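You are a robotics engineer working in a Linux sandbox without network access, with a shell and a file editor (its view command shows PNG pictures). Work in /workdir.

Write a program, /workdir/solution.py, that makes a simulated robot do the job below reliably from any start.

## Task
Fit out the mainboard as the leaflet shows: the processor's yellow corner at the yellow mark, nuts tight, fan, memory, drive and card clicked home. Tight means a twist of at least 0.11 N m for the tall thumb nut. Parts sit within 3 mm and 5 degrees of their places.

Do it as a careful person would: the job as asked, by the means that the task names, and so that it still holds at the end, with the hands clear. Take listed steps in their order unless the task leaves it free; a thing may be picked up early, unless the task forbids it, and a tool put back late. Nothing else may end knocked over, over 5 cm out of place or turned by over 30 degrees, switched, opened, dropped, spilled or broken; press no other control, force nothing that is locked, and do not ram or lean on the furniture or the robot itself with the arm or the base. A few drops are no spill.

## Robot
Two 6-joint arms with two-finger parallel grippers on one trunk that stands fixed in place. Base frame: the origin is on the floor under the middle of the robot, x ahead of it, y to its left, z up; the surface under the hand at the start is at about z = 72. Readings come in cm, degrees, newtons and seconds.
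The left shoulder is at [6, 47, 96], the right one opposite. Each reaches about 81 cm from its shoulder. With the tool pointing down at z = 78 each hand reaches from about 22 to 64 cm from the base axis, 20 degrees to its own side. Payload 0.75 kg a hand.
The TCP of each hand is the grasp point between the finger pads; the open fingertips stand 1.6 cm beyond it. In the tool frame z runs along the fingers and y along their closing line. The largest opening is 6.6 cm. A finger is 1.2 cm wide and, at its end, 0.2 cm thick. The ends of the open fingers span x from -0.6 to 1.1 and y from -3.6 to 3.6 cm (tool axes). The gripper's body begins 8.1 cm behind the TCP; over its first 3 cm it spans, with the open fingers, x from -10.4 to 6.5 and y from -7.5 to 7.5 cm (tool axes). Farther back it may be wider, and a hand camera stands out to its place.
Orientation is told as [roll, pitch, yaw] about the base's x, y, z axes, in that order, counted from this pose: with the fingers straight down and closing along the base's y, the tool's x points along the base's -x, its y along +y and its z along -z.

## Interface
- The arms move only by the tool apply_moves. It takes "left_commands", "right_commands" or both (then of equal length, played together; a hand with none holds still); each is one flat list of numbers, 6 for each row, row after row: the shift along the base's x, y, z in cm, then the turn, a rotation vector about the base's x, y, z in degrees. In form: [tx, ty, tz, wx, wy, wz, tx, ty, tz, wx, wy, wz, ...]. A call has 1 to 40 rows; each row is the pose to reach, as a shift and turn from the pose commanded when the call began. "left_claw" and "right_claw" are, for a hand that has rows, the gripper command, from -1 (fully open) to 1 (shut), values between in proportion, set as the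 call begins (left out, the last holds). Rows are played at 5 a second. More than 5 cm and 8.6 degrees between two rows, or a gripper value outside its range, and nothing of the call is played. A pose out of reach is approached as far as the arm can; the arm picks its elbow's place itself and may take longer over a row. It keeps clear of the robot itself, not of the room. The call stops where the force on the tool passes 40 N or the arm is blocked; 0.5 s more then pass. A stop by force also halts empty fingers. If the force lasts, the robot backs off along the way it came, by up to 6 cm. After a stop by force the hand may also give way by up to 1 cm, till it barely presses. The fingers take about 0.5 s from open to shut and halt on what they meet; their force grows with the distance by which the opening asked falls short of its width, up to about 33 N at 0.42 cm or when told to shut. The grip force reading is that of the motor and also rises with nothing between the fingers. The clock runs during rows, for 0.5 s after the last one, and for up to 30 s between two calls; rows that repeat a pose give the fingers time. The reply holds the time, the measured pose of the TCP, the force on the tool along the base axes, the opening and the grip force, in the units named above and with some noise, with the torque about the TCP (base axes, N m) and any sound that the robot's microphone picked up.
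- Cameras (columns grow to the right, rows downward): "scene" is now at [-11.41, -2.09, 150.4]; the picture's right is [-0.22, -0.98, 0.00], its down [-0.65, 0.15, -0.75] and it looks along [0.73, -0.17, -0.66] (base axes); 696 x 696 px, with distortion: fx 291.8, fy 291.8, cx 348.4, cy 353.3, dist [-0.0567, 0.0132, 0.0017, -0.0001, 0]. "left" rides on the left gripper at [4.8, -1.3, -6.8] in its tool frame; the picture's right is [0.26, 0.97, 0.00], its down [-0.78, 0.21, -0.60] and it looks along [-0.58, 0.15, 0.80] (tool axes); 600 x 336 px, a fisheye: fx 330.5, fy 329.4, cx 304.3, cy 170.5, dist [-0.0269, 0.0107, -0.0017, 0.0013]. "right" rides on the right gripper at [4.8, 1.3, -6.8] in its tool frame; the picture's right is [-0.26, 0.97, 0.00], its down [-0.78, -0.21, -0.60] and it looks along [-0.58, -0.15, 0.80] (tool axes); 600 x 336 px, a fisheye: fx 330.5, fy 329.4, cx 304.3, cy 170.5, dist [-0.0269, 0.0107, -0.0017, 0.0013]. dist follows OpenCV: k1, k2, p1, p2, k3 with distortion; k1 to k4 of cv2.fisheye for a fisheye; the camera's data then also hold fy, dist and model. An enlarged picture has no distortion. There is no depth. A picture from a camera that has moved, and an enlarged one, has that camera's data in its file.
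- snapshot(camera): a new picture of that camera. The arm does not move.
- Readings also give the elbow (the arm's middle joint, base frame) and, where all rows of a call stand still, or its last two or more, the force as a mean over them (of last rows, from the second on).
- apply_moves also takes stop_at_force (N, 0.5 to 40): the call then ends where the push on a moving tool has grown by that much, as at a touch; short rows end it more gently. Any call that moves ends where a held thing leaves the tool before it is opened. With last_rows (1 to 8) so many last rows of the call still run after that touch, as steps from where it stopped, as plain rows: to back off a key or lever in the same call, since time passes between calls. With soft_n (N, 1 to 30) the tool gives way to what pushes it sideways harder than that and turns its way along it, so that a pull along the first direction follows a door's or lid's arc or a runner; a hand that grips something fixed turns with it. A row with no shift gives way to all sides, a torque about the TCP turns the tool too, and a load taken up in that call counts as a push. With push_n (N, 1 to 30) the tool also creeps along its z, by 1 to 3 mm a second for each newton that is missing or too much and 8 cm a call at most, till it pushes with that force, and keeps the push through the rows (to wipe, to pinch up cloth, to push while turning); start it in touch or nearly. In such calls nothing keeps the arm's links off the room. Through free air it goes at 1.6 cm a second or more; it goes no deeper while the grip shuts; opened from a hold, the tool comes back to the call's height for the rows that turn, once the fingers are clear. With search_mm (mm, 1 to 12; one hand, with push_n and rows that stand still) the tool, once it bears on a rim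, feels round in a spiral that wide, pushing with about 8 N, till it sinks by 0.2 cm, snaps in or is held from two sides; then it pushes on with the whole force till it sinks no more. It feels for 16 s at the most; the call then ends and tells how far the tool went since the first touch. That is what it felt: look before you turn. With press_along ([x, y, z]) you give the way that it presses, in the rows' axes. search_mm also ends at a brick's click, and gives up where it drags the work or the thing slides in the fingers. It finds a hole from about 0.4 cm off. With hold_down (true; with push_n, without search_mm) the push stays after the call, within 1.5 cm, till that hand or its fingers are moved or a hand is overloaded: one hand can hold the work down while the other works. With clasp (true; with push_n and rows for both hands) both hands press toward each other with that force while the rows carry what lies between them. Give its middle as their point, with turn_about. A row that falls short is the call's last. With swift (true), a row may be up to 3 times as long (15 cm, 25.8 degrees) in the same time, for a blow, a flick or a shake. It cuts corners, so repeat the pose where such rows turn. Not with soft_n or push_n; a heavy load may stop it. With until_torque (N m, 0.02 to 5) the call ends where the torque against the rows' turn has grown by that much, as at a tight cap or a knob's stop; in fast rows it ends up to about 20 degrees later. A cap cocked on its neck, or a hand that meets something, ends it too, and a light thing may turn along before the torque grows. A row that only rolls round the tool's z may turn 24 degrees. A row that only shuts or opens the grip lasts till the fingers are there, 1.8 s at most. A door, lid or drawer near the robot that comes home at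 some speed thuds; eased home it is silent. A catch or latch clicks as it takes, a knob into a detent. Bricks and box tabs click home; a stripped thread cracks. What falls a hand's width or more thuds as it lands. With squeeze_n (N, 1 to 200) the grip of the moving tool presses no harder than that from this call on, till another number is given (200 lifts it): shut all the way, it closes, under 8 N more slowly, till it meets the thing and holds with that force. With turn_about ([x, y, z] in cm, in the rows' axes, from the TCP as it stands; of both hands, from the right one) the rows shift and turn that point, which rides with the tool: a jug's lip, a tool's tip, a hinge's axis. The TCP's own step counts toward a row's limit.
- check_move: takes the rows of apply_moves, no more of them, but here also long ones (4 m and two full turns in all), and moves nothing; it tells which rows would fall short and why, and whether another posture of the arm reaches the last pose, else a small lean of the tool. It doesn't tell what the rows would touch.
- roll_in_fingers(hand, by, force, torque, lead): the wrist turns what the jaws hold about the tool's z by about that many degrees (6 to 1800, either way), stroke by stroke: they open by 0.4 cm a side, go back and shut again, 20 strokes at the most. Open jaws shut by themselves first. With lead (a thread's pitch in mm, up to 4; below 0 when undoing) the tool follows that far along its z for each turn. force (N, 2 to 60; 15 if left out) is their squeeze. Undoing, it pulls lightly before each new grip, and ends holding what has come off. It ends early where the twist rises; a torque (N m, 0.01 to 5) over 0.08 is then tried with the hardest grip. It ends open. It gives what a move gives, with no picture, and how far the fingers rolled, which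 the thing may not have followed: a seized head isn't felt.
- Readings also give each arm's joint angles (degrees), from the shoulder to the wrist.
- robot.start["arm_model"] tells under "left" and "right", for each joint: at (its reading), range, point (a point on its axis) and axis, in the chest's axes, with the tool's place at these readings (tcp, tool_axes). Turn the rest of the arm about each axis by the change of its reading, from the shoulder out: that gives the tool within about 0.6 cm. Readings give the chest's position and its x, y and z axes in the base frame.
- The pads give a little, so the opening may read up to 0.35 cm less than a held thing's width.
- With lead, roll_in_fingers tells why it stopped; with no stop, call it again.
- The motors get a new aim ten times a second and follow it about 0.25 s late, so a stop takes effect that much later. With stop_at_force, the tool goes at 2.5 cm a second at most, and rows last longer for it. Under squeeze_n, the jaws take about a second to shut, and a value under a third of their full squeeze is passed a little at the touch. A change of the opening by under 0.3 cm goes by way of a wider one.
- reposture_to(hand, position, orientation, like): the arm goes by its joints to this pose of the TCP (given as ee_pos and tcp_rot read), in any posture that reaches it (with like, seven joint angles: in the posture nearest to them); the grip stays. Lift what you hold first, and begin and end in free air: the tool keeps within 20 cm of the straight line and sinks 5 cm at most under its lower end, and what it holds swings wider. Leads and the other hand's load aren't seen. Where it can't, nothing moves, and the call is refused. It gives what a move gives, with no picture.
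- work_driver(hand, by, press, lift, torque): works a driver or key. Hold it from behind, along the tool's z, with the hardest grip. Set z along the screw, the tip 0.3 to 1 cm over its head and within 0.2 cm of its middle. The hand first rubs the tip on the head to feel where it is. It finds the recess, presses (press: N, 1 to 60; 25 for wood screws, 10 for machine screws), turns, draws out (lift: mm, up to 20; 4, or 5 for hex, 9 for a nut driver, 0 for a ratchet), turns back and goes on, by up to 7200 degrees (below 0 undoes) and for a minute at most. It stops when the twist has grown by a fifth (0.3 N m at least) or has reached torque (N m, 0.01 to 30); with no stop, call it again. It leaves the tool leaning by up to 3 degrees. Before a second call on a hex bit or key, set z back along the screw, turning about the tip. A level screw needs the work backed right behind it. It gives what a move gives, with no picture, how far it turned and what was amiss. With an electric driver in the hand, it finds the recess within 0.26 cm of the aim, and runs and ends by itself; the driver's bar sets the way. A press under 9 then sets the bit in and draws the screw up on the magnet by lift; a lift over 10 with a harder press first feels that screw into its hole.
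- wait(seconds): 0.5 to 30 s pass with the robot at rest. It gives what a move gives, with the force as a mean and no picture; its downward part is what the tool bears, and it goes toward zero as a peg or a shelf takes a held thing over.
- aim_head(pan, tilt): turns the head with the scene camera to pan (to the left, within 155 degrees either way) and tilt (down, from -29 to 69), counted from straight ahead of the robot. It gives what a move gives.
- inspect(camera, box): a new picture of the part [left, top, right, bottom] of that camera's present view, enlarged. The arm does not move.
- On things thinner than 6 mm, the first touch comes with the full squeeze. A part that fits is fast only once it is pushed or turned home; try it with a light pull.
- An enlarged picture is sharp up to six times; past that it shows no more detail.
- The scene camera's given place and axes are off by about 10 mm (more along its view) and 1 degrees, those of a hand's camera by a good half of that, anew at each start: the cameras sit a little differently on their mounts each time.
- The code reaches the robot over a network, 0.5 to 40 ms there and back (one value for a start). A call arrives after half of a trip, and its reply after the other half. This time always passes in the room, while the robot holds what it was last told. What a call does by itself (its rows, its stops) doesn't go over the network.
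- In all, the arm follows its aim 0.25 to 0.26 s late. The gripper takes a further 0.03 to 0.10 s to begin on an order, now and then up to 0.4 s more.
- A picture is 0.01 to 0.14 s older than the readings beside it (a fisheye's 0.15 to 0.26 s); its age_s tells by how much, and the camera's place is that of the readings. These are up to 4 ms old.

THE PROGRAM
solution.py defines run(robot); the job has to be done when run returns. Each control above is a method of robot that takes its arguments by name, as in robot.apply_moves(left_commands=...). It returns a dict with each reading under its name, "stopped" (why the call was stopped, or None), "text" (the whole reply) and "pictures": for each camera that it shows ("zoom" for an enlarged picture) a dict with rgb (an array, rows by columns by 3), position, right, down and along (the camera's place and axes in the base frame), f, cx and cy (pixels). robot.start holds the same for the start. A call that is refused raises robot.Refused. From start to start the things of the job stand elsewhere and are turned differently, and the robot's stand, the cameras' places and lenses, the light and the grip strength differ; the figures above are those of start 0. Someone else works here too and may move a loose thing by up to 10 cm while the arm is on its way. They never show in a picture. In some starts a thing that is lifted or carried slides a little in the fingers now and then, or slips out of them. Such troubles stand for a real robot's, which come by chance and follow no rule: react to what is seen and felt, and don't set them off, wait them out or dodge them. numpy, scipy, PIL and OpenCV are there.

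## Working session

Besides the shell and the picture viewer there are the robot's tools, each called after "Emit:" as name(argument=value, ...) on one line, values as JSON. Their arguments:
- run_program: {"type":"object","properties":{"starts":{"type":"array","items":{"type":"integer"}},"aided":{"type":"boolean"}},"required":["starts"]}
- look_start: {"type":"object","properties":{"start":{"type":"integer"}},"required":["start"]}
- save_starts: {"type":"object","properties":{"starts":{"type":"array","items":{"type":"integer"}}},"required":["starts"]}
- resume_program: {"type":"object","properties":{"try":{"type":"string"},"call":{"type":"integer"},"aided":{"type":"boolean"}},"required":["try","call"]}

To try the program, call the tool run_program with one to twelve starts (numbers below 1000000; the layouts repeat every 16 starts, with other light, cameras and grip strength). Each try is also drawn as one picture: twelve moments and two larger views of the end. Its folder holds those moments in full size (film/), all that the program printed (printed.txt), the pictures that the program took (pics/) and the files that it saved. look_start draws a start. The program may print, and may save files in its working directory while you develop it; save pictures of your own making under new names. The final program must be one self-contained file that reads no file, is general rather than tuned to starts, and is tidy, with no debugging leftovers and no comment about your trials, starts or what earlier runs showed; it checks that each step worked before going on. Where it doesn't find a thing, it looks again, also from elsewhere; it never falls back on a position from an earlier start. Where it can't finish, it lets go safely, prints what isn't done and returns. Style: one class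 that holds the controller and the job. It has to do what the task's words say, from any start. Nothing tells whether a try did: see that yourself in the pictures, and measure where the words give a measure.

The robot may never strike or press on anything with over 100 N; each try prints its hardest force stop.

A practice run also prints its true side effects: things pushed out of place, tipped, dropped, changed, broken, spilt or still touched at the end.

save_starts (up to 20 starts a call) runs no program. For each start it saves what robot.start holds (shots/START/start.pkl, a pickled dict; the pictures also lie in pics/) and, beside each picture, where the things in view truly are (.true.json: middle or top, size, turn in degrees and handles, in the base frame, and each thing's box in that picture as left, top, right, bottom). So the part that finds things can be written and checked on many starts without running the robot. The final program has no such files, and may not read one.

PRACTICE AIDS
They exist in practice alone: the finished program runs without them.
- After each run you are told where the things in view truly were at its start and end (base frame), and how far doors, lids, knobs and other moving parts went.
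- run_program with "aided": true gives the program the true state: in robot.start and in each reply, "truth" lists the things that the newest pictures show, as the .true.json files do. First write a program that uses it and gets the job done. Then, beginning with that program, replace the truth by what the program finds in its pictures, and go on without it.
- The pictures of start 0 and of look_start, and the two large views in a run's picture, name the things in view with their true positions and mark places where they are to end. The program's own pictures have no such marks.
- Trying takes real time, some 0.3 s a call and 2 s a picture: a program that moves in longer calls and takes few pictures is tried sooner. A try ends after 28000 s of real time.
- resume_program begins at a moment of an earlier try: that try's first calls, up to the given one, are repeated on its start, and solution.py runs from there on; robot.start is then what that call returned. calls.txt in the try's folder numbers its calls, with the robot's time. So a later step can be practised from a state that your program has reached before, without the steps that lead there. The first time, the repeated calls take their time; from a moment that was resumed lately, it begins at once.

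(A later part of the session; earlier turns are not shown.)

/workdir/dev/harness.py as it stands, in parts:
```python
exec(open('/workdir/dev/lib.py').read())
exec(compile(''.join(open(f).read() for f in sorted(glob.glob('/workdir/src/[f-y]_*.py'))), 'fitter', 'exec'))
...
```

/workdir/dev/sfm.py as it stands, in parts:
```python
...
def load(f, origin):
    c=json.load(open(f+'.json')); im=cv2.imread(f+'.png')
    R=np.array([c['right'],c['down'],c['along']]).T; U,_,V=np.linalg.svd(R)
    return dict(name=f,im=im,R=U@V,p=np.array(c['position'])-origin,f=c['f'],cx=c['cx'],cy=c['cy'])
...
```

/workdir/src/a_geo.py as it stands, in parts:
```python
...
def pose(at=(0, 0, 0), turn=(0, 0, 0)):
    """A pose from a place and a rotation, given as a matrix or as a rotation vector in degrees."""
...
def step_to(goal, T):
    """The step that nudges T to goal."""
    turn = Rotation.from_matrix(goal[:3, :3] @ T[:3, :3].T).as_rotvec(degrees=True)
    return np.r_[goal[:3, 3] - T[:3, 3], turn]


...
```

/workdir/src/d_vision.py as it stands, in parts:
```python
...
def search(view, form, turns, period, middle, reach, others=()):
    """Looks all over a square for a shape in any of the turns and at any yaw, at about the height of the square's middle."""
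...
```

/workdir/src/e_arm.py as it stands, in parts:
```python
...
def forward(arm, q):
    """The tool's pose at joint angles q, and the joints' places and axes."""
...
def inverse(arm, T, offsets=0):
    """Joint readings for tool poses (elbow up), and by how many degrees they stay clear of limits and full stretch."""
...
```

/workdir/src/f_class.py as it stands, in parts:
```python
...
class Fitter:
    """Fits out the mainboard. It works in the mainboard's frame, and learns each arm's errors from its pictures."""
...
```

```bash
cd /workdir; cat src/d_vision.py; cat src/a_geo.py
```

```text
# ---------------------------------------------------------------- fitting shapes to pictures


def view_of(picture):
    """A picture with its lens and its camera's pose as the robot gives it."""
    u, _, v = np.linalg.svd(np.c_[picture['right'], picture['down'], picture['along']])
    return Record(rgb=np.asarray(picture['rgb'], np.float32), pose=pose(picture['position'], u @ v),
                  f=np.array([picture['f'], picture.get('fy', picture['f'])]),
                  centre=np.array([picture['cx'], picture['cy']]), blurred={},
                  model=picture.get('model'), dist=picture.get('dist'), gain=np.ones(3), jaws=None)


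def project(view, points):
    seen = (points - view.pose[:3, 3]) @ view.pose[:3, :3]
    flat = seen[..., :2] / np.maximum(seen[..., 2:], 1e-3)
    r2 = np.minimum((flat ** 2).sum(-1, keepdims=True), 1e4) + 1e-12
    if view.model == 'fisheye':
        angle = np.arctan(np.sqrt(r2))
        flat = flat * angle * np.polyval([*view.dist[::-1], 1], angle ** 2) / np.sqrt(r2)
    elif view.model:
        k1, k2, p1, p2, k3 = view.dist
        flat = flat * (np.polyval([k3, k2, k1, 1], r2) + 2 * (flat @ [p2, p1])[..., None]) + r2 * [p2, p1]
    return view.centre + view.f * flat


def in_picture(view, pixels, margin=3):
    return ((pixels > margin) & (pixels < np.array(view.rgb.shape[1::-1]) - 1 - margin)).all(-1)


def frame(view, points):
    """A square box in the picture round the given points, as far as it has room."""
    pixels, size = project(view, np.asarray(points, float)), np.array(view.rgb.shape[1::-1])
    low, high = pixels.min(0).clip(0, size), pixels.max(0).clip(0, size)
    half = np.minimum(max((high - low).max(), size[0] / 12) / 2, size / 2)
    middle = ((low + high) / 2).clip(half, size - half)
    return [int(v) for v in (*(middle - half), *(middle + half))]


def colours_at(view, pixels, blur=0.6):
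    if blur not in view.blurred:
        view.blurred[blur] = cv2.GaussianBlur(view.rgb, (0, 0), blur)
    rows = pixels.reshape(len(pixels), -1, 2).astype(np.float32)
    found = cv2.remap(view.blurred[blur], rows, None, cv2.INTER_LINEAR, borderMode=cv2.BORDER_REPLICATE)
    return found.reshape(*pixels.shape[:-1], 3)


def look_along(view, things, rays):
    """The nearest of the things (shape, pose) on each ray: its number, depth, normal and shaded colour."""
    out = Record(thing=np.full(len(rays), -1), depth=np.full(len(rays), np.inf),
                 normal=np.zeros((len(rays), 3)), colour=np.zeros((len(rays), 4)))
    for k, (form, T) in enumerate(things):
        hit = cast(form, place(inv(T), view.pose[:3, 3]), rays @ T[:3, :3])
        nearer = hit.depth < out.depth
        out.thing[nearer], out.depth[nearer] = k, hit.depth[nearer]
        out.normal[nearer], out.colour[nearer] = hit.normal[nearer] @ T[:3, :3].T, form.colours[hit.solid[nearer]]
    out.colour[:, :3] *= 0.65 + 0.35 * out.normal[:, 2:].clip(0, 1)
    return out


def outline(view, form, T, others=(), side=1.2, count=700):
    """Points on the edges that a shape at T shows, with the colours to expect `side` pixels to either side."""
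    eye = view.pose[:3, 3]
    facing = np.einsum('nfk,nk->nf', form.normals, place(inv(T), eye) - form.points) > 0
    sharp = (form.normals[:, 0] * form.normals[:, 1]).sum(1) < 0.9
    index = np.flatnonzero((facing[:, 0] != facing[:, 1]) | (facing[:, 0] & sharp))
    points, along = place(T, form.points[index]), form.along[index] @ T[:3, :3].T
    pixels = project(view, points)
    run = (project(view, points + 0.01 * along) - pixels) / 0.01
    length = np.cumsum(np.linalg.norm(run, axis=1) * form.weight[index] * in_picture(view, pixels))
    gap = max(2.0, length[-1] / (2.5 * count))
    keep = np.flatnonzero(np.diff(length // gap, prepend=0))
    index, points, along, pixels, run = (a[keep] for a in (index, points, along, pixels, run))
    across, rays = unit(run[:, ::-1] * [1, -1]), points - eye
    aside = unit(np.cross(rays, along)) * 0.01
    aside *= side / ((project(view, points + aside) - pixels) * across).sum(1, keepdims=True)
    met = look_along(view, [(form, T), *others], np.r_[rays, rays + aside, rays - aside])
    thing, depth = met.thing.reshape(3, -1), met.depth.reshape(3, -1)
    normal, colour = met.normal.reshape(3, -1, 3), met.colour.reshape(3, -1, 4)
    slack = 1 - 0.04 / np.linalg.norm(rays, axis=1)
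    differ = (np.abs(colour[1] - colour[2]).sum(1) > 1) | ((normal[1] * normal[2]).sum(1) < 0.8)
    covered = ((thing[1:] > 0) & (depth[1:] < 1 - 12 * (1 - slack))).any(0)
    ok = (depth[0] > slack) & (differ | (thing[1] != thing[2])) & ~covered
    contrast = (colour[1, :, :3] - colour[2, :, :3]) * view.gain
    known = (colour[1:, :, 3] > 0).all(0) & (np.linalg.norm(contrast, axis=1) > 45)
    return Record(index=index[ok], points=points[ok], pixels=pixels[ok], across=across[ok], gap=gap,
                  contrast=(unit(contrast) * known[:, None])[ok], own=(thing[1:] == 0)[:, ok], colour=colour[1:, ok])


def sensitivity(view, edges, centre):
    """How the edge points move in the picture (2 x 6 each) as their shape is nudged about centre."""
    slopes = np.stack([project(view, edges.points + 0.01 * axis) - edges.pixels for axis in (X, Y, Z)], -1) / 0.01
    return np.concatenate([slopes, -DEG * slopes @ cross_matrix(edges.points - centre)], -1)


def leverage(slopes):
    """Weights for edge points that favour the few which alone pin down some way of moving."""
    own = np.sqrt(np.einsum('nj,jk,nk->n', slopes, inv(slopes.T @ slopes + len(slopes) * 0.02 * np.eye(6)), slopes))
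    return own / own.sum()


def strength(change, contrast):
    """The size of a change of colour, counting only the expected direction where there is one."""
    size = np.sqrt((change ** 2).sum(-1))
    return np.where(contrast.any(-1), (change * contrast).sum(-1).clip(0), 0.8 * size)


def edge_marks(view, edges, reach):
    """For each edge point, the offsets and weights of the best few picture edges along its normal."""
    offsets = np.arange(-reach - 1.5, reach + 1.6, 0.5)
    line = edges.pixels[:, None] + offsets[:, None] * edges.across[:, None]
    along = edges.across[:, None, ::-1] * [1, -1]
    profile = sum(colours_at(view, line + k * along) for k in (-1.5, 0, 1.5)) / 3
    rise = strength(profile[:, 2:] - profile[:, :-2], edges.contrast[:, None])
    before, peak, after = rise[:, :-2], rise[:, 1:-1], rise[:, 2:]
    weight = peak / (peak + 2.5 + 0.04 * profile[:, 2:-2].mean(-1)) * ((peak >= before) & (peak > after))
    where = offsets[2:-2] + 0.25 * ((after - before) / np.maximum(2 * peak - before - after, 1e-6)).clip(-1, 1)
    best = np.argsort(-weight, 1)[:, :4]
    return np.take_along_axis(where, best, 1), np.take_along_axis(weight, best, 1) ** 2


def share_out(where, weight, width):
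    """Shares each edge point among its marks: how far it is trusted, and the offset it asks for."""
    like = weight * np.exp(-0.5 * (where / width) ** 2)
    total = like.sum(1) + 1e-12
    return total / (total + 0.12), (like * where).sum(1) / total


def refine(view, form, T, prior, cov, others=(), reaches=(6, 3, 2)):
    """Draws a shape from T onto the picture's edges, held by a prior pose with covariance cov."""
    stiff = inv(cov)
    for reach in reaches:
        edges = outline(view, form, T, others)
        if len(edges.index) < 12:
            return Record(pose=T, cov=cov, support=0.0, count=0, seen=0.0, score=0.0)
        where, weight = edge_marks(view, edges, reach)
        slopes = np.einsum('nk,nkj->nj', edges.across, sensitivity(view, edges, T[:3, 3]))
        off, step = step_to(T, prior), np.zeros(6)
        worth = min(edges.gap / 6, 1.0)
        for width in np.geomspace(reach / 2, max(reach / 5, 0.6), 7):
            trust, ask = share_out(where - (slopes @ step)[:, None], weight, width)
            info = (slopes.T * trust) @ slopes * worth / width ** 2
            step += np.linalg.solve(info + stiff, slopes.T @ (trust * ask) * worth / width ** 2 - stiff @ (off + step))
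        T = nudge(T, step)
    agree = (weight * np.exp(-0.5 * ((where - (slopes @ step)[:, None]) / 0.7) ** 2)).max(1)
    agree = agree / (agree + 0.12) * 1.12
    strain = (off + step) @ stiff @ (off + step)
    return Record(pose=T, cov=inv(info / 4 + stiff), info=info / 4, support=agree.mean(), count=len(agree),
                  seen=agree.sum() * edges.gap, score=agree @ leverage(slopes @ np.linalg.cholesky(cov)) - 0.002 * strain)


def match(view, edges, pixels, side):
    """How well each edge point fits when put at each row of pixels, judged at a blur of about `side` pixels."""
    a, b = (colours_at(view, pixels + k * side * edges.across, 0.6 * side) for k in (1, -1))
    rise = strength(a - b, edges.contrast.astype(np.float32))
    return rise / (rise + 8 + 0.08 * (a + b).mean(-1))


def fit(view, form, prior, cov, others=(), tries=3):
    """Finds a shape near its prior pose, searching as widely as the covariance asks."""
    edges = outline(view, form, prior, others, count=150)
    if len(edges.index) < 12:
        return refine(view, form, prior, prior, cov, others)
    root = np.linalg.cholesky(cov)
    doubt = np.sqrt(((sensitivity(view, edges, prior[:3, 3]) @ root) ** 2).sum((1, 2)).mean())
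    starts = [prior]
    if doubt > 2.5:
        side = round(float(np.clip(doubt / 5, 1.5, 5)), 1)
        edges = outline(view, form, prior, others, side, 200)
        slopes = sensitivity(view, edges, prior[:3, 3]) @ root
        random, weights = np.random.default_rng(0), leverage(np.einsum('nk,nkj->nj', edges.across, slopes) / side)
        draws, scale = random.normal(size=(2500, 6)) * 1.3, 1.3 * side / doubt
        for _ in range(4):
            pixels = edges.pixels + np.tensordot(draws, slopes, (1, 2))
            value = match(view, edges, pixels, side) @ weights - 0.001 * (draws ** 2).sum(1)
            leaders = []
            for _ in range(10):
                leaders.append(value.argmax())
                value[np.abs(pixels[:, ::8] - pixels[leaders[-1], ::8]).mean((1, 2)) < 0.8 * side] = -1
            best = draws[leaders]
            draws = np.r_[best, np.repeat(best, 60, 0) + random.normal(size=(600, 6)) * scale]
            scale *= 0.7
        starts += [nudge(prior, root @ draw) for draw in best[:tries]]
    best = max((refine(view, form, T, prior, cov, others, (5, 3)) for T in starts), key=lambda found: found.score)
    return refine(view, form, best.pose, prior, cov, others, (2,))



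def likeness(seen, colour):
    """How well seen colours suit a surface's colour, with room for shade and gloss."""
    seen, shiny, colour = seen + 20, 1 - colour[..., 3], colour[..., :3] + 20
    hue = ((unit(seen) - unit(colour)) ** 2).sum(-1) / 0.13 ** 2
    shade = np.log(seen.sum(-1) / colour.sum(-1)) / (0.4 + 0.3 * shiny)
    return np.exp(-0.5 * (hue + shade ** 2))


def balance(view, things, others):
    """Finds the picture's colour cast from the matt surfaces of things that are known to be in it."""
    rays = np.stack(np.meshgrid(*[np.linspace(-1, 1, 30)] * 2, 1), -1).reshape(-1, 3) * [*(view.centre / view.f), 1]
    rays = rays @ view.pose[:3, :3].T
    met, pixels = look_along(view, [*things, *others], rays), project(view, view.pose[:3, 3] + rays)
    matt = (met.thing >= 0) & (met.thing < len(things)) & (met.colour[:, 3] > 0) & in_picture(view, pixels)
    if matt.sum() > 80:
        view.gain = np.median(colours_at(view, pixels[matt]) / met.colour[matt, :3], 0)


def pattern(view, form, T, side, others=(), count=40):
    """What a shape at T looks like from afar: spots on it with their colours, and pairs of spots across its rim."""
    eye, corners = view.pose[:3, 3], place(T, form.corners)
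    centre = (corners.min(0) + corners.max(0)) / 2
    right = unit(np.cross(view.pose[:3, 1], centre - eye))
    steps = np.linspace(-1, 1, 48) * (np.linalg.norm(corners - centre, axis=1).max() + 2 * side)
    rays = (centre - eye + steps[:, None] * right + steps[:, None, None] * unit(np.cross(centre - eye, right))).reshape(-1, 3)
    met, random = look_along(view, [(form, T), *others], rays), np.random.default_rng(0)
    own, cell = (met.thing == 0) & in_picture(view, project(view, eye + rays)), steps[1] - steps[0]
    layers = (np.c_[own, met.colour, met.depth.clip(0, 9)] * own[:, None]).reshape(48, 48, -1)
    layers = cv2.GaussianBlur(layers, (0, 0), 0.6 * side / cell)
    cover, slope = layers[..., 0].ravel(), np.reshape(np.gradient(layers[..., 0]), (2, -1)).T
    mean = layers.reshape(len(rays), -1)[:, 1:] / cover.clip(1e-9)[:, None]
    inner = np.flatnonzero(own & (cover > 0.85 * cover.max()))
    rim = np.flatnonzero(own & (np.linalg.norm(slope, axis=1) > 0.7 * np.abs(slope).max()))
    if min(len(inner), len(rim)) < 8:
        return None
    rarity = np.linalg.norm(mean[inner, :3] - np.median(mean[inner, :3], 0), axis=1) + 25
    inner, rim = random.choice(inner, count, p=rarity / rarity.sum()), random.choice(rim, count)
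    inward = unit(slope[rim]) @ [unit(rays[48] - rays[0]), right]
    points = eye + rays * mean[:, 4:]
    return Record(points=np.r_[points[inner], points[rim] + inward * (side - cell / 2), points[rim] - inward * (side + cell / 2)],
                  colour=mean[inner, :4].astype('f'), blur=round(0.6 * side * view.f[0] / np.linalg.norm(centre - eye), 1))


def resemblance(view, look, pixels):
    """How well a pattern fits when its spots are put at each row of pixels."""
    inner, within, without = np.split(colours_at(view, pixels, look.blur) / view.gain.astype('f'), 3, 1)
    rise = np.sqrt(((within - without) ** 2).sum(-1))
    rim = (rise / (rise + 10 + 0.1 * (within + without).mean(-1))).mean(1)
    a, b = (np.log(c + 20) - np.log(c + 20).mean(-2, keepdims=True) for c in (inner, look.colour[:, :3]))
    agree = ((a * b).mean((1, 2)) + 0.01) / np.sqrt(((a ** 2).mean((1, 2)) + 0.01) * ((b ** 2).mean() + 0.01))
    return likeness(inner, look.colour).mean(1) * rim * (0.3 + 0.7 * agree.clip(0)) * in_picture(view, pixels).mean(1)


def painted(view, things):
    """A copy of a view with the given things painted over."""
    view = Record(**vars(view) | dict(rgb=view.rgb.copy(), blurred={}))
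    for corners in (place(T, corners) for form, T in things for corners in form.solids):
        hull = cv2.convexHull(project(view, corners).clip(-9999, 9999).round().astype(np.int32))
        cv2.fillConvexPoly(view.rgb, hull, (view.gain * BLUE[:3]).tolist())
    return view


def judge(view, form, guess, narrow, wide, others):
    """Fits a shape near a guess, within the narrow covariance unless the wide one does much better, and scores its looks."""
    finds = [fit(view, form, guess, cov, others) for cov in (narrow, wide)]
    for found in finds:
        look = pattern(view, form, found.pose, form.grain / 2, others, 150)
        found.fit, found.score = found.score, found.support * resemblance(view, look, project(view, look.points)[None])[0] if look else 0
    finds[0].rival = finds[1].rival = [(round(float(f.support), 2), round(float(f.score), 2)) for f in finds]  #DEV
    return finds[int(finds[1].fit > 1.08 * finds[0].fit)]


def search(view, form, turns, period, middle, reach, others=()):
    """Looks all over a square for a shape in any of the turns and at any yaw, at about the height of the square's middle."""
    centre, radius, cell = form.centre, form.radius, form.grain
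    steps = np.arange(-reach, reach, 1.3 * cell)
    spots = middle + np.stack(np.meshgrid(steps, steps, 0), -1).reshape(-1, 3)
    spots = spots[in_picture(view, project(view, spots))]
    pixels = project(view, spots)
    slopes = np.stack([project(view, spots + axis) - pixels for axis in (X, Y, Z)], 1)
    poses, values, bare = [], [], painted(view, others)
    for turn in turns if len(spots) else []:
        for yaw in np.linspace(0, period, int(period * DEG * radius / cell / 2.2) + 1, endpoint=False):
            T = pose(turn=yaw * Z) @ pose(turn=turn)
            T[:3, 3] = -(place(T, centre) * [1, 1, 0] + place(T, form.corners).min(0) * Z)
            look = pattern(view, form, shifted(T, middle), cell)
            if look:
                poses.append(T)
                values.append(resemblance(bare, look, (pixels[:, None] + (look.points - middle) @ slopes).astype('f')))
    values, best = np.array(values), Record(score=0)
        if best.score > (0.28 if tried < 4 else 0.22) or values.max(initial=0) < 0.2:
            break
        t, s = np.unravel_index(values.argmax(), values.shape)
        alike = np.array([np.linalg.norm(step_to(T, poses[t])[3:]) < 25 for T in poses])
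        values[np.ix_(alike, np.linalg.norm(spots - spots[s], axis=1) < 0.4 * radius)] = 0
        level, tilted = (spread(1.5 * cell, (tilt, tilt, 5)) for tilt in (0.3, 9))
        best = max(best, judge(view, form, shifted(poses[t], spots[s]), level, tilted, others), key=lambda found: found.score)
        best.tried = getattr(best, 'tried', tried)  #DEV
    return best
import re
from types import SimpleNamespace as Record

import cv2
import numpy as np
from scipy.spatial import ConvexHull
from scipy.spatial.transform import Rotation

# ---------------------------------------------------------------- poses (4 x 4, cm)

X, Y, Z = np.eye(3)
DEG = np.pi / 180


def pose(at=(0, 0, 0), turn=(0, 0, 0)):
    """A pose from a place and a rotation, given as a matrix or as a rotation vector in degrees."""
    turn = np.array(turn, float)
    T = np.eye(4)
    T[:3, :3] = turn if turn.ndim == 2 else Rotation.from_rotvec(turn, degrees=True).as_matrix()
    T[:3, 3] = at
    return T


def offset(step):
    return pose(step[:3], step[3:])


def inv(T):
    return np.linalg.inv(T)


def unit(v):
    return v / (np.linalg.norm(v, axis=-1, keepdims=True) + 1e-12)


def place(T, points):
    return np.asarray(points, float) @ T[:3, :3].T + T[:3, 3]


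def nudge(T, step):
    """T shifted by step[:3] and turned about its own origin by step[3:] (degrees), in the outer axes."""
    moved = pose(turn=step[3:]) @ T
    moved[..., :3, 3] = T[..., :3, 3] + step[:3]
    return moved


def step_to(goal, T):
    """The step that nudges T to goal."""
    turn = Rotation.from_matrix(goal[:3, :3] @ T[:3, :3].T).as_rotvec(degrees=True)
    return np.r_[goal[:3, 3] - T[:3, 3], turn]


def shifted(T, by):
    return pose(by) @ T


def spread(shift, turn):
    """The covariance of a step, from standard deviations in cm and degrees."""
    return np.diag(np.r_[np.broadcast_to(shift, 3), np.broadcast_to(turn, 3)].astype(float) ** 2)


def cross_matrix(v):
    return np.cross(np.asarray(v)[..., None, :], -np.eye(3))


def lever(offset):
    """Turns a step about one point into the same motion as a step about a point offset from it."""
    return np.block([[np.eye(3), -DEG * cross_matrix(offset)], [np.zeros((3, 3)), np.eye(3)]])


def spread_about(pivot, T, axes, shift, turn):
    """The covariance of steps of T when it may shift along the axes of another pose, and turn about them at a pivot."""
    carry = lever(T[:3, 3] - pivot) @ np.kron(np.eye(2), axes[:3, :3])
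    return carry @ spread(shift, turn) @ carry.T
```

```bash
cd /workdir; cp -r src src_bak_0850; grep -n "def nut" -A8 src/c_models.py; grep -n "^[A-Z_, ]* = " src/c_models.py | head -40; grep -n "def lower_along" -A16 src/b_solids.py;  grep -n "def shape" -A36 src/b_solids.py; grep -v "    follow" runs/045_start60/log.txt | grep -n -i "card\|MISHAP" | tail -60 | cut -c1-220
```

```text
81:def nut():
82-    return [disc(.45, (0, 2.5), (115, 100, 35, 1)), disc(.8, (2.5, 3.71), (140, 122, 45, 1)), disc(.71, (3.71, 3.8), BRASS),
83-            disc(.24, (3.79, 3.803), BLACK)]
84-
85-
86-def fan():
87-    frame = square(2.5, 2.28) + square(2.28, 2.5)
88-    return [prism(frame, (0, 1.5), WHITE), disc(2.36, (1.49, 1.502), (130, 128, 125, 0)),
89-            disc(.8, (1.49, 1.504), AZURE), *copies([disc(.2, (1.49, 1.503), BLACK)], square(2, 2))]
4:GREEN, BLUE, BLACK, GREY = (35, 100, 65, 1), (85, 115, 150, 1), (35, 35, 35, 1), (85, 85, 85, 1)
5:WHITE, YELLOW, RED, METAL = (215, 212, 205, 1), (230, 175, 25, 1), (150, 35, 35, 1), (170, 170, 170, 0)
6:BRASS, NAVY, ORANGE, AZURE = (185, 160, 55, 1), (25, 55, 150, 1), (225, 145, 30, 1), (45, 115, 205, 1)
7:SCARLET, SLATE, ALLOY = (190, 50, 25, 1), (62, 62, 72, 1), (175, 175, 178, 1)
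9:TABLE, KIT_TOP, BOARD_TOP = 72, 1.2, 3.2
10:SOCKET, STUDS, CARD_SLOT, DRIVE_PORT = (2.6, 1.4), (3, 3.9), (-6.8, 3), (-8, -6)
11:MEMORY_SLOTS = (1.6, -6.8), (1.6, -9.2)
12:PEDESTAL, DRIVE_HOLDER, CARD_HOLDER = (-3.3, 19), (-7.8, -35), (4.25, -24.55)
13:STICK_HOLDERS = (-10.3, -23.5), (-5.3, -23.5)
14:CUPS = [(-10.8, 20 + 4.2 * k) for k in range(4)]
15:HOLDERS = [*CUPS, *STICK_HOLDERS, DRIVE_HOLDER, CARD_HOLDER]
16:REGIONS = [np.array([-3, y, KIT_TOP]) for y in (0, 29, -29)]
17:TIP, OPEN = np.array([.36, 0, 1.5]), 6.6
118:def lower_along(form, T, ray, heights):
119-    """T moved along a ray to the nearest place where the shape rests on the heights."""
120-    corners = place(T, form.corners)
121-    low, high = corners.min(0), corners.max(0)
122-    eye = (low + high) / 2 - 500 * Z
123-    rays = np.stack(np.meshgrid(*(np.arange(a, b, 0.15) for a, b in zip(low[:2], high[:2])), low[2]), -1).reshape(-1, 3) - eye
124-    depth = cast(form, place(inv(T), eye), rays @ T[:3, :3]).depth
125-    under = eye + (rays * depth.clip(0, 9)[:, None])[np.isfinite(depth)]
126-    moves = np.arange(low[2] - 12, low[2] + 0.3, 0.03)[:, None] * ray / -ray[2]
127-    points = under + moves[:, None]
128-    free = np.percentile(points[..., 2] - height_at(heights, points), 1, axis=1) > 0
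129-    return shifted(T, min(moves[:-1][free[:-1] & ~free[1:]], key=np.linalg.norm, default=np.zeros(3)))
31:def shape(solids, spacing=0.05):
32-    """Prepares solids for ray casting (face planes) and for fitting (points along their edges)."""
33-    planes, edges, first = [], [], 0
34-    for corners, _ in solids:
35-        hull = ConvexHull(corners)
36-        faces = hull.equations[np.unique(hull.equations.round(5), axis=0, return_index=True)[1]]
37-        planes.append(np.r_[faces, np.repeat(faces[:1], FACES - len(faces), 0)])
38-        for f, others in enumerate(hull.neighbors):
39-            for k, g in enumerate(others):
40-                a, b = hull.equations[[f, g], :3]
41-                if g > f and a @ b < 0.9999:
42-                    edges.append([*(first + np.delete(hull.simplices[f], k)), *a, *b])
43-        first += len(corners)
44-    corners, edges = np.concatenate([c for c, _ in solids]), np.array(edges)
45-    ends = edges[:, :2].astype(int)
46-    run = corners[ends[:, 1]] - corners[ends[:, 0]]
47-    length = np.linalg.norm(run, axis=1)
48-    count = np.maximum(length / spacing, 1).astype(int) * (length > 0.03)
49-    edge = np.repeat(np.arange(len(edges)), count)
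50-    part = (np.arange(len(edge)) - (np.cumsum(count) - count)[edge] + 0.5) / count[edge]
51-    low, high = (np.array([pick(c, 0) for c, _ in solids]) for pick in (np.min, np.max))
52-    centre = (low.min(0) + high.max(0)) / 2
53-    radius = np.linalg.norm(corners - centre, axis=1).max()
54-    return Record(planes=np.array(planes), colours=np.array([c for _, c in solids], float), low=low, high=high,
55-                  centre=centre, radius=radius, grain=max(radius / 14, 0.25),
56-                  solids=[c for c, _ in solids], corners=corners, points=corners[ends[edge, 0]] + part[:, None] * run[edge],
57-                  ends=ends[edge], part=part,  #DEV
58-                  along=unit(run)[edge], weight=(length / np.maximum(count, 1))[edge],
59-                  normals=edges[edge, 2:].reshape(-1, 2, 3))
60-
61-
62-def cast(form, eye, rays):
63-    """Where rays from eye first meet a shape: the multiple of each ray, the solid and the face's normal."""
64-    rays32 = np.where(np.abs(rays) < 1e-9, 1e-9, rays).astype(np.float32)
65-    near, far = np.zeros((len(rays), len(form.low)), np.float32), np.float32(np.inf)
66-    for k in range(3):
67-        a, b = ((side[:, k] - eye[k]).astype(np.float32) / rays32[:, k, None] for side in (form.low, form.high))
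7:[7 6s] check card 0.34
37:[30 75s] MISHAP DRILL
49:[37 80s] check card 0.3
59:[46 108s] MISHAP DRILL
71:[53 114s] check card 0.3
79:[57 140s] MISHAP out of reach
92:[64 148s] check card 0.31
96:[66 159s] MISHAP out of reach
109:[72 164s] check card 0.31
113:[74 175s] MISHAP out of reach
126:[80 180s] check card 0.31
130:[82 192s] MISHAP out of reach
144:[88 197s] check card 0.31
153:[99 218s] MISHAP DRILL
165:[106 224s] check card 0.29
175:[115 246s] MISHAP DRILL
187:[122 252s] check card 0.29
211:[153 325s] MISHAP out of reach
225:[164 345s] check card 0.3
234:[174 371s] MISHAP out of reach
239:[178 374s] MISHAP out of reach
244:[182 377s] MISHAP out of reach
259:[193 398s] check card 0.3
260:[193 398s] checkpoint card
261:[193 398s] PLAN card right 0.4 pitch 0 0 skew 0.0 True []
263:[195 406s] sight card True [(0.82, 0.34), (0.82, 0.33)] 723 [-0.02  0.13 -0.16 -0.15  0.04 -0.29]
265:[197 410s] sight card True [(0.81, 0.35), (0.8, 0.35)] 1224 [-0.14 -0.11  0.14 -0.28  0.76 -0.26]
269:[204 422s] MISHAP DRILL
282:[211 428s] search card [ -3.  -29.    1.2] 1 0.31
284:[211 428s] PLAN card right 0.4 pitch 0 0 skew 0.0 True []
286:[213 438s] sight card True [(0.83, 0.33), (0.84, 0.35)] 970 [-0.09 -0.03  0.06 -0.53  0.31 -0.15]
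288:[215 442s] sight card True [(0.81, 0.35), (0.82, 0.35)] 1228 [ 0.01  0.08 -0.07  0.2  -0.08 -0.09]
292:[219 448s] sight card True [(0.77, 0.18), (0.77, 0.18)] 1236 [-0.02 -0.1   0.02  0.73  0.25  0.23]
294:[222 454s] MISHAP DRILL
307:[229 460s] search card [-3.   0.   1.2] 1 0.0
308:[229 460s] search card [-3.   0.   1.2] 2 0.35
310:[229 460s] PLAN card right 10.5 pitch 5 0 skew 0.0 True [(1.55, np.int64(25), np.float64(-1.6))]
312:[231 473s] sight card True [(0.68, 0.1), (0.68, 0.1)] 474 [-0.09 -0.67  0.75  0.34  0.89  0.09]
314:[233 476s] sight card True [(0.68, 0.11), (0.68, 0.11)] 624 [-0.01 -0.09 -0.03  0.37  0.26 -0.01]
317:[235 480s] MISHAP the fingers missed the card
330:[243 488s] check card 0.39
331:[243 488s] PLAN card right 10.5 pitch 5 0 skew 0.0 True [(1.55, np.int64(25), np.float64(-1.6))]
333:[245 498s] sight card True [(0.69, 0.08), (0.69, 0.08)] 483 [ 0.01 -0.62  0.74 -0.59  1.63 -0.6 ]
335:[247 501s] sight card True [(0.66, 0.09), (0.67, 0.09)] 632 [ 0.    0.37 -0.16 -1.96 -0.39  0.09]
338:[249 505s] MISHAP the fingers missed the card
351:[257 513s] check card 0.39
352:[257 513s] PLAN card right 10.5 pitch 0 0 skew 0.0 True [(1.55, np.int64(25), np.float64(-1.6))]
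354:[259 522s] sight card True [(0.64, 0.07), (0.65, 0.07)] 462 [ 0.15 -0.66  0.69 -0.66  1.24 -0.34]
356:[261 525s] sight card True [(0.64, 0.09), (0.63, 0.09)] 623 [-0.03  0.06 -0.08 -0.43 -0.25 -0.21]
359:[263 533s] MISHAP the fingers missed the card
372:[271 541s] check card 0.38
373:[271 541s] PLAN card right 10.5 pitch 0 0 skew 0.0 True [(1.55, np.int64(25), np.float64(-1.6))]
375:[273 550s] sight card True [(0.66, 0.07), (0.65, 0.08)] 462 [ 0.   -0.62  0.68 -0.94  1.13 -0.74]
377:[275 553s] sight card True [(0.64, 0.09), (0.66, 0.08)] 614 [-0.2   0.69 -0.59  0.27 -1.38 -0.04]
380:[282 571s] MISHAP the fingers missed the card
381:[282 571s] SKIPPED card AssertionError()
394:[290 579s] check card 0.39
```

```bash
cd /workdir; cat dev/stress.py; cat dev/resume.py; grep -h "out of reach" runs/04*/log.txt | cut -c1-400 | sort | uniq | head; ls runs | tail -12; grep -rh "check_move" dev/*.py | head -5
```

```text
# recovery drill: the dev run itself opens the fingers during a carry
_follow, _install, _screw = Fitter.follow, Fitter.install, Fitter.screw_down
def _dropping(self, hand, path, exact=False):
    thing = hand.held
    if thing is not None and getattr(thing, 'drops', 0) < self.drops.get(thing.kind.name, 0) and self.move.hand is hand and not getattr(self, 'calm', 0):
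        if not hasattr(thing, 'fuse'): thing.fuse = self.rng.integers(1, 3)
        thing.fuse -= 1
        if thing.fuse == 0:
            del thing.fuse; thing.drops = getattr(thing, 'drops', 0) + 1
            rows, _ = self.lead_rows(hand, path, exact)
            k = len(rows) - 2 if exact else int(self.rng.integers(2, max(min(len(rows) - 2, 20), 3)))
            self.command([(hand, rows[:k])]); self.say('DRILL drop at', self.pose_of(thing)[:3, 3], k, len(rows))
            hand.gap = min(OPEN, hand.grasp.width + .5); self.command([(hand, rows[k:k + 2])]); hand.gap = 0; self.command([(hand, [hand.row] * 3)])
            raise RuntimeError('DRILL')
    return _follow(self, hand, path, exact)
def _skipping(self, kind, goal):
    try: _install(self, kind, goal)
    except Exception as e:
        self.say('SKIPPED', kind.name, repr(e)); self.only = [k for k in self.only if k != kind.name]; self.calm = 1
        try: self.recover(False)
        except Exception as e: self.say('recover failed', repr(e))
        self.calm = 0
        if self.reply['time_s'] > self.cap: raise
def _some_screws(self, thing):
    self.screwed = getattr(self, 'screwed', -1) + 1
    self.no_screw = self.screwed not in self.screws; _screw(self, thing)
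Fitter.follow, Fitter.install, Fitter.screw_down = _dropping, _skipping, _some_screws
def drill(robot, table):
    R = Proxy(robot); R.say('wall', time.strftime('%X')); f = Fitter(R); R.watch = True
    b = [t['centre'] for t in robot.start['truth'] if t['name'] == 'test mainboard'][0]
    f.drops, f.screws, f.cap = table[round(b[0]), round(b[1])]; f.only = list(f.drops); f.rng = np.random.default_rng(int(robot.start['left_force'][0] * 100) % 997)
    f.run(); R.say('wall', time.strftime('%X'))
    pickle.dump(R.log, open('log.pkl', 'wb'))
exec(open('/workdir/dev/harness.py').read())
def run(robot):
    R=Proxy(robot); f=restore(R,'RUN',CALL); f.prepare=lambda: None
    PRE
    f.run(); R.say('wall', time.strftime('%X'))
    pickle.dump(R.log,open('log.pkl','wb'))
[103 209s] apply_moves ["left hand out of reach, approached as far as the arm can: row 6 (row 6: the arm can't take that pose from this posture; short by 0.3 cm and 1.0 degrees)"]
[104 210s] MISHAP out of reach
[152 324s] apply_moves ["right hand out of reach, approached as far as the arm can: row 25 (row 25: the arm would meet the robot's body; short by 1.4 cm and 0.0 degrees)"]
[153 325s] MISHAP out of reach
[173 371s] apply_moves ["right hand out of reach, approached as far as the arm can: row 25 (row 25: the arm would meet the robot's body; short by 1.4 cm and 0.0 degrees)"]
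[174 371s] MISHAP out of reach
[177 374s] apply_moves ["right hand out of reach, approached as far as the arm can: row 1 (row 1: the arm would meet the robot's body; short by 1.3 cm and 1.0 degrees)"]
[178 374s] MISHAP out of reach
[181 377s] apply_moves ["right hand out of reach, approached as far as the arm can: row 1 (row 1: the arm would meet the robot's body; short by 1.7 cm and 2.0 degrees)"]
[182 377s] MISHAP out of reach
040_start33
041_start34
042_start43
043_start32
043_start45
043_start47
043_start49
044_start47
045_start48
045_start50
045_start60
045_start63
```

```bash
cd /workdir; cat > solution.py <<'P'
exec(open('/workdir/dev/harness.py').read())
def run(robot):
    f = Fitter(robot); rng = np.random.default_rng(int(abs(robot.start['left_force'][0] * 1000 + robot.start['right_ee_pos'][0] * 100)))
    out = []; t0 = time.time()
    while len(out) < 450 and time.time() - t0 < 240:
        hand = f.hands[rng.integers(2)]; s = np.sign(hand.arm.shoulder[1])
        T = pose((rng.uniform(20, 42), s * rng.uniform(-20, 60), rng.uniform(74, 96)), Rotation.from_euler('ZYZ', [rng.uniform(0, 360), 60 * rng.uniform() ** .7, rng.uniform(0, 360)], degrees=True).as_matrix() @ DOWN)
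        q, room = inverse(hand.arm, T)
        if room < 3: continue
        W = forward(hand.arm, q)[1][4]
        if q[2] < 120 and np.hypot(*W[:2]) > 32 and rng.uniform() > .1: continue
        rows = np.ravel([step_to(forward(hand.arm, x)[0], hand.aim) for x in np.linspace(hand.q, q, 7)[1:]]).tolist()
        try: r = robot.check_move(**{hand.side + '_commands': rows})['text']
        except robot.Refused as e: r = 'REFUSED ' + str(e)
        out.append((hand.side, q, T, r))
    pickle.dump((out, [h.arm for h in f.hands]), open('probe.pkl', 'wb')); print(len(out), out[0][3])
P
echo ok
```

```text
ok
```

Emit:
run_program(starts=[0,1,2,3])

```text
start 0: the program ran to its end; ended at 6 s after 450 calls; force stops 0; side effects: none; picture: runs/046_start0/film.png
truly, at the start (base frame, cm): processor middle [47.0, 1.0, 74.4], turned -90.0 degrees; finned heatsink middle [55.7, 18.9, 74.6], turned -98.0 degrees; tall thumb nut middle [33.9, 2.1, 73.9], turned 93.0 degrees; tall thumb nut middle [45.3, 4.9, 75.1], turned 2.0 degrees; tall thumb nut middle [43.3, 12.8, 75.1], turned -12.0 degrees; tall thumb nut middle [35.0, 17.9, 73.9], turned 153.0 degrees; white heatsink fan middle [55.5, 1.0, 73.9], turned -90.0 degrees; red memory stick middle [39.9, -41.5, 75.0], turned 180.0 degrees; red memory stick middle [44.9, -41.5, 75.0], turned 180.0 degrees; plug-in drive middle [42.5, -53.0, 75.0], turned -90.0 degrees; graphics card middle [53.8, -42.0, 76.7], turned -90.0 degrees; test mainboard middle [50.3, -18.0, 75.6], turned -90.0 degrees; blue kit board middle [48.5, -18.0, 73.2], turned -90.0 degrees
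truly, at the end (base frame, cm): processor middle [47.0, 1.0, 74.4], turned -90.0 degrees; finned heatsink middle [55.7, 18.9, 74.6], turned -98.0 degrees; tall thumb nut middle [33.9, 2.1, 73.9], turned 93.0 degrees; tall thumb nut middle [45.3, 4.9, 75.1], turned 2.0 degrees; tall thumb nut middle [43.3, 12.8, 75.1], turned -12.0 degrees; tall thumb nut middle [35.0, 17.9, 73.9], turned 153.0 degrees; white heatsink fan middle [55.5, 1.0, 73.9], turned -90.0 degrees; red memory stick middle [39.9, -41.5, 75.0], turned 180.0 degrees; red memory stick middle [44.9, -41.5, 75.0], turned 180.0 degrees; plug-in drive middle [42.5, -53.0, 75.0], turned -90.0 degrees; graphics card middle [53.8, -42.0, 76.7], turned -90.0 degrees; test mainboard middle [50.3, -18.0, 75.6], turned -90.0 degrees; blue kit board middle [48.5, -18.0, 73.2], turned -90.0 degrees
450 every row is in reach

start 1: the program ran to its end; ended at 5 s after 450 calls; force stops 0; side effects: none; picture: runs/046_start1/film.png
truly, at the start (base frame, cm): processor middle [42.0, 11.0, 74.4], turned -90.0 degrees; finned heatsink middle [45.5, 28.8, 74.6], turned 136.0 degrees; tall thumb nut middle [29.5, 12.1, 73.9], turned 116.0 degrees; tall thumb nut middle [39.5, 16.5, 75.1], turned 81.0 degrees; tall thumb nut middle [36.4, 18.8, 75.1], turned 89.0 degrees; tall thumb nut middle [32.7, 26.7, 75.1], turned 159.0 degrees; white heatsink fan middle [50.5, 11.0, 73.9], turned -90.0 degrees; red memory stick middle [34.9, -31.5, 75.0], turned 180.0 degrees; red memory stick middle [39.9, -31.5, 75.0], turned 180.0 degrees; plug-in drive middle [37.5, -43.0, 75.0], turned -90.0 degrees; graphics card middle [48.5, -41.2, 74.0], turned -165.0 degrees; test mainboard middle [45.3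, -8.0, 75.6], turned -90.0 degrees; blue kit board middle [43.5, -8.0, 73.2], turned -90.0 degrees
truly, at the end (base frame, cm): processor middle [42.0, 11.0, 74.4], turned -90.0 degrees; finned heatsink middle [45.5, 28.8, 74.6], turned 136.0 degrees; tall thumb nut middle [29.5, 12.1, 73.9], turned 116.0 degrees; tall thumb nut middle [39.5, 16.5, 75.1], turned 81.0 degrees; tall thumb nut middle [36.4, 18.8, 75.1], turned 89.0 degrees; tall thumb nut middle [32.7, 26.7, 75.1], turned 159.0 degrees; white heatsink fan middle [50.5, 11.0, 73.9], turned -90.0 degrees; red memory stick middle [34.9, -31.5, 75.0], turned 180.0 degrees; red memory stick middle [39.9, -31.5, 75.0], turned 180.0 degrees; plug-in drive middle [37.5, -43.0, 75.0], turned -90.0 degrees; graphics card middle [48.5, -41.2, 74.0], turned -165.0 degrees; test mainboard middle [45.3, -8.0, 75.6], turned -90.0 degrees; blue kit board middle [43.5, -8.0, 73.2], turned -90.0 degrees
450 every row is in reach

start 2: the program ran to its end; ended at 4 s after 450 calls; force stops 0; side effects: none; picture: runs/046_start2/film.png
truly, at the start (base frame, cm): processor middle [47.0, 21.0, 74.4], turned -90.0 degrees; finned heatsink middle [53.7, 40.1, 74.6], turned -72.0 degrees; tall thumb nut middle [34.7, 21.3, 73.9], turned -133.0 degrees; tall thumb nut middle [42.4, 24.2, 75.1], turned -109.0 degrees; tall thumb nut middle [44.2, 29.6, 75.1], turned -151.0 degrees; tall thumb nut middle [33.4, 39.2, 73.9], turned 175.0 degrees; white heatsink fan middle [55.5, 21.0, 73.9], turned -90.0 degrees; red memory stick middle [39.9, -21.5, 75.0], turned 180.0 degrees; red memory stick middle [44.9, -21.5, 75.0], turned 180.0 degrees; plug-in drive middle [42.5, -33.0, 75.0], turned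 -90.0 degrees; graphics card middle [51.7, -26.4, 74.9], turned -95.0 degrees; test mainboard middle [50.3, 2.0, 75.6], turned -90.0 degrees; blue kit board middle [48.5, 2.0, 73.2], turned -90.0 degrees; mainboard leaflet middle [74.5, 14.8, 85.7], turned -93.0 degrees
truly, at the end (base frame, cm): processor middle [47.0, 21.0, 74.4], turned -90.0 degrees; finned heatsink middle [53.7, 40.1, 74.6], turned -72.0 degrees; tall thumb nut middle [34.7, 21.3, 73.9], turned -133.0 degrees; tall thumb nut middle [42.4, 24.2, 75.1], turned -109.0 degrees; tall thumb nut middle [44.2, 29.6, 75.1], turned -151.0 degrees; tall thumb nut middle [33.4, 39.2, 73.9], turned 175.0 degrees; white heatsink fan middle [55.5, 21.0, 73.9], turned -90.0 degrees; red memory stick middle [39.9, -21.5, 75.0], turned 180.0 degrees; red memory stick middle [44.9, -21.5, 75.0], turned 180.0 degrees; plug-in drive middle [42.5, -33.0, 75.0], turned -90.0 degrees; graphics card middle [51.7, -26.4, 74.9], turned -95.0 degrees; test mainboard middle [50.3, 2.0, 75.6], turned -90.0 degrees; blue kit board middle [48.5, 2.0, 73.2], turned -90.0 degrees; mainboard leaflet middle [74.5, 14.8, 85.7], turned -93.0 degrees
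450 every row is in reach

start 3: the program ran to its end; ended at 6 s after 450 calls; force stops 0; side effects: none; picture: runs/046_start3/film.png
truly, at the start (base frame, cm): processor middle [37.0, 16.0, 74.4], turned -90.0 degrees; finned heatsink middle [45.8, 36.6, 74.5], turned -30.0 degrees; tall thumb nut middle [32.5, 12.5, 75.1], turned 167.0 degrees; tall thumb nut middle [25.2, 19.0, 73.9], turned 167.0 degrees; tall thumb nut middle [31.6, 25.9, 75.1], turned 144.0 degrees; tall thumb nut middle [33.0, 37.1, 73.9], turned -74.0 degrees; white heatsink fan middle [45.5, 16.0, 73.9], turned -90.0 degrees; red memory stick middle [29.9, -26.5, 75.0], turned 180.0 degrees; red memory stick middle [34.9, -26.5, 75.0], turned 180.0 degrees; plug-in drive middle [32.5, -38.0, 75.0], turned -90.0 degrees; graphics card middle [43.8, -27.0, 76.7], turned -90.0 degrees; test mainboard middle [40.3, -3.0, 75.6], turned -90.0 degrees; blue kit board middle [38.5, -3.0, 73.2], turned -90.0 degrees; mainboard leaflet middle [64.3, 7.6, 85.7], turned -89.0 degrees
truly, at the end (base frame, cm): processor middle [37.0, 16.0, 74.4], turned -90.0 degrees; finned heatsink middle [45.8, 36.6, 74.5], turned -30.0 degrees; tall thumb nut middle [32.5, 12.5, 75.1], turned 167.0 degrees; tall thumb nut middle [25.2, 19.0, 73.9], turned 167.0 degrees; tall thumb nut middle [31.6, 25.9, 75.1], turned 144.0 degrees; tall thumb nut middle [33.0, 37.1, 73.9], turned -74.0 degrees; white heatsink fan middle [45.5, 16.0, 73.9], turned -90.0 degrees; red memory stick middle [29.9, -26.5, 75.0], turned 180.0 degrees; red memory stick middle [34.9, -26.5, 75.0], turned 180.0 degrees; plug-in drive middle [32.5, -38.0, 75.0], turned -90.0 degrees; graphics card middle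 [43.8, -27.0, 76.7], turned -90.0 degrees; test mainboard middle [40.3, -3.0, 75.6], turned -90.0 degrees; blue kit board middle [38.5, -3.0, 73.2], turned -90.0 degrees; mainboard leaflet middle [64.3, 7.6, 85.7], turned -89.0 degrees
450 every row is in reach
```

```bash
cd /workdir; export OMP_NUM_THREADS=1 OPENBLAS_NUM_THREADS=1; cat > dev/t70.py <<'P'
exec(open('/workdir/dev/lib.py').read())
import collections
D=[]
for p in glob.glob('/workdir/runs/046*/probe.pkl'):
    out, arms = pickle.load(open(p,'rb'))
    for side,q,T,r in out: D.append((side,q,T,r,arms[side=='right']))
print(len(D), arms[0])
c=collections.Counter(re.sub(r'[-\d.]+','N',d[3])[:200] for d in D)
for k,v in c.most_common(14): print(v,k)
rows=[]
for side,q,T,r,arm in D:
    last = re.search(r'row 6: ([^;]*);[^\d]*([\d.]+) cm', r)
    F,pts,ax=forward(arm,q)
    bad = 'body' in r and 'row 6' in r or ('body' in r and re.search(r'rows? [\d, to-]*6',r) is not None)
    rows.append((bad, q, T, pts, side, r))
pickle.dump(rows,open('/workdir/dev/probe_rows.pkl','wb'))
print(sum(bool(r[0]) for r in rows))
for r in [r for r in rows if r[0]][:8]: print(r[1].round(), r[2][:3,3].round(1), r[3][4].round(1), r[5][:250])
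P
python dev/t70.py
```

```text
1800 namespace(shoulder=array([ 6.02, 47.  , 96.  ]), sense=np.float64(-1.0), range=array([[-175.,  175.],
       [-104.,   70.],
       [   2.,  178.],
       [-175.,  175.],
       [-105.,  126.],
       [-175.,  175.]]), upper=np.float64(30.581806856673786), fore=np.float64(30.00172386902126), hand=np.float64(19.971634885572385), crank=np.float64(-11.224997380835674))
1416 every row is in reach
57 left hand would fall short: row N (row N: joint N at its end (N is at the shoulder); short by N cm and N degrees; another posture of the arm reaches the last pose)
51 right hand would fall short: row N (row N: the arm would meet the robot's body; short by N cm and N degrees; no clear posture reaches the last pose from here; it does with the tool turned by [N, N, N]
47 right hand would fall short: row N (row N: joint N at its end (N is at the shoulder); short by N cm and N degrees; another posture of the arm reaches the last pose)
45 left hand would fall short: row N (row N: the arm would meet the robot's body; short by N cm and N degrees; no clear posture reaches the last pose from here; it does with the tool turned by [N, N, N] 
32 right hand would fall short: row N, N (row N: joint N at its end (N is at the shoulder); short by N cm and N degrees; another posture of the arm reaches the last pose)
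25 left hand would fall short: row N, N (row N: joint N at its end (N is at the shoulder); short by N cm and N degrees; another posture of the arm reaches the last pose)
17 right hand would fall short: row N (row N: the arm would meet the robot's body; short by N cm and N degrees; no clear posture reaches the last pose from here)
16 left hand would fall short: row N (row N: the arm would meet the robot's body; short by N cm and N degrees; no clear posture reaches the last pose from here)
10 right hand would fall short: row N, N (row N: the arm would meet the robot's body; short by N cm and N degrees; no clear posture reaches the last pose from here)
9 right hand would fall short: row N, N (row N: joint N at its end (N is at the shoulder); short by N cm and N degrees; no clear posture reaches the last pose from here; it does with the tool turned by 
7 left hand would fall short: row N, N (row N: the arm would meet the other arm; short by N cm and N degrees; no clear posture reaches the last pose from here; it does with the tool turned by [N, N, N] 
6 left hand would fall short: row N, N (row N: joint N at its end (N is at the shoulder); short by N cm and N degrees; no clear posture reaches the last pose from here; it does with the tool turned by [
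6 right hand would fall short: row N (row N: the arm would meet the other arm; short by N cm and N degrees; no clear posture reaches the last pose from here; it does with the tool turned by [N, N, N] de
154
[ -39.   18.  148.   34.   41. -140.] [22.5 50.9 76.3] [23.3 60.9 93.6] left hand would fall short: row 6 (row 6: the arm would meet the robot's body; short by 1.6 cm and 4.0 degrees; no clear posture reaches the last pose from here; it does with the tool turned by [-10.0, 24.0, -14.0] degrees about the base axes)
[ -29.   22.  133.    0.   63. -129.] [ 21.1 -55.2  78.6] [ 31.8 -61.2  94.3] right hand would fall short: row 6 (row 6: the arm would meet the robot's body; short by 0.6 cm and 1.0 degrees; no clear posture reaches the last pose from here; it does with the tool turned by [-1.0, 27.0, 12.0] degrees about the base axes)
[ 65.  35. 105.  20.  22.  -2.] [23.5 -2.7 75. ] [23.2 -9.5 93.8] right hand would fall short: row 6 (row 6: the arm would meet the robot's body; short by 1.4 cm and 3.0 degrees; no clear posture reaches the last pose from here; it does with the tool turned by [-12.0, 9.0, 3.0] degrees about the base axes)
[-49.  23. 137.  32.  58. 106.] [ 24.4 -54.3  78.4] [ 24.  -67.6  93.3] right hand would fall short: row 6 (row 6: the arm would meet the robot's body; short by 2.0 cm and 103.0 degrees; another posture of the arm reaches the last pose)
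[ 63.  36. 102.  40.  36. 124.] [20.6  2.2 76.3] [25.5  9.2 94.3] left hand would fall short: row 6 (row 6: the arm would meet the robot's body; short by 3.4 cm and 12.0 degrees; no clear posture reaches the last pose from here)
[ 64.  24. 124.   2.  26. -37.] [ 21.  -15.   75.5] [ 20.4 -16.8  95.4] right hand would fall short: row 5, 6 (row 5: the arm would meet the robot's body; short by 0.4 cm and 1.0 degrees; no clear posture reaches the last pose from here)
[ -9.  28. 148.  50.  49.  15.] [ 20.4 -37.7  76. ] [ 27.2 -50.5  89.8] right hand would fall short: row 6 (row 6: the arm would meet the robot's body; short by 2.0 cm and 5.0 degrees; no clear posture reaches the last pose from here)
[ 58.  44. 105.  -9.  86. -26.] [ 21.4 -28.4  76.3] [ 27.2 -12.8  87.3] right hand would fall short: row 6 (row 6: the arm would meet the robot's body; short by 2.8 cm and 9.0 degrees; no clear posture reaches the last pose from here; it does with the tool turned by [-4.0, 18.0, -23.0] degrees about the base axes)
```

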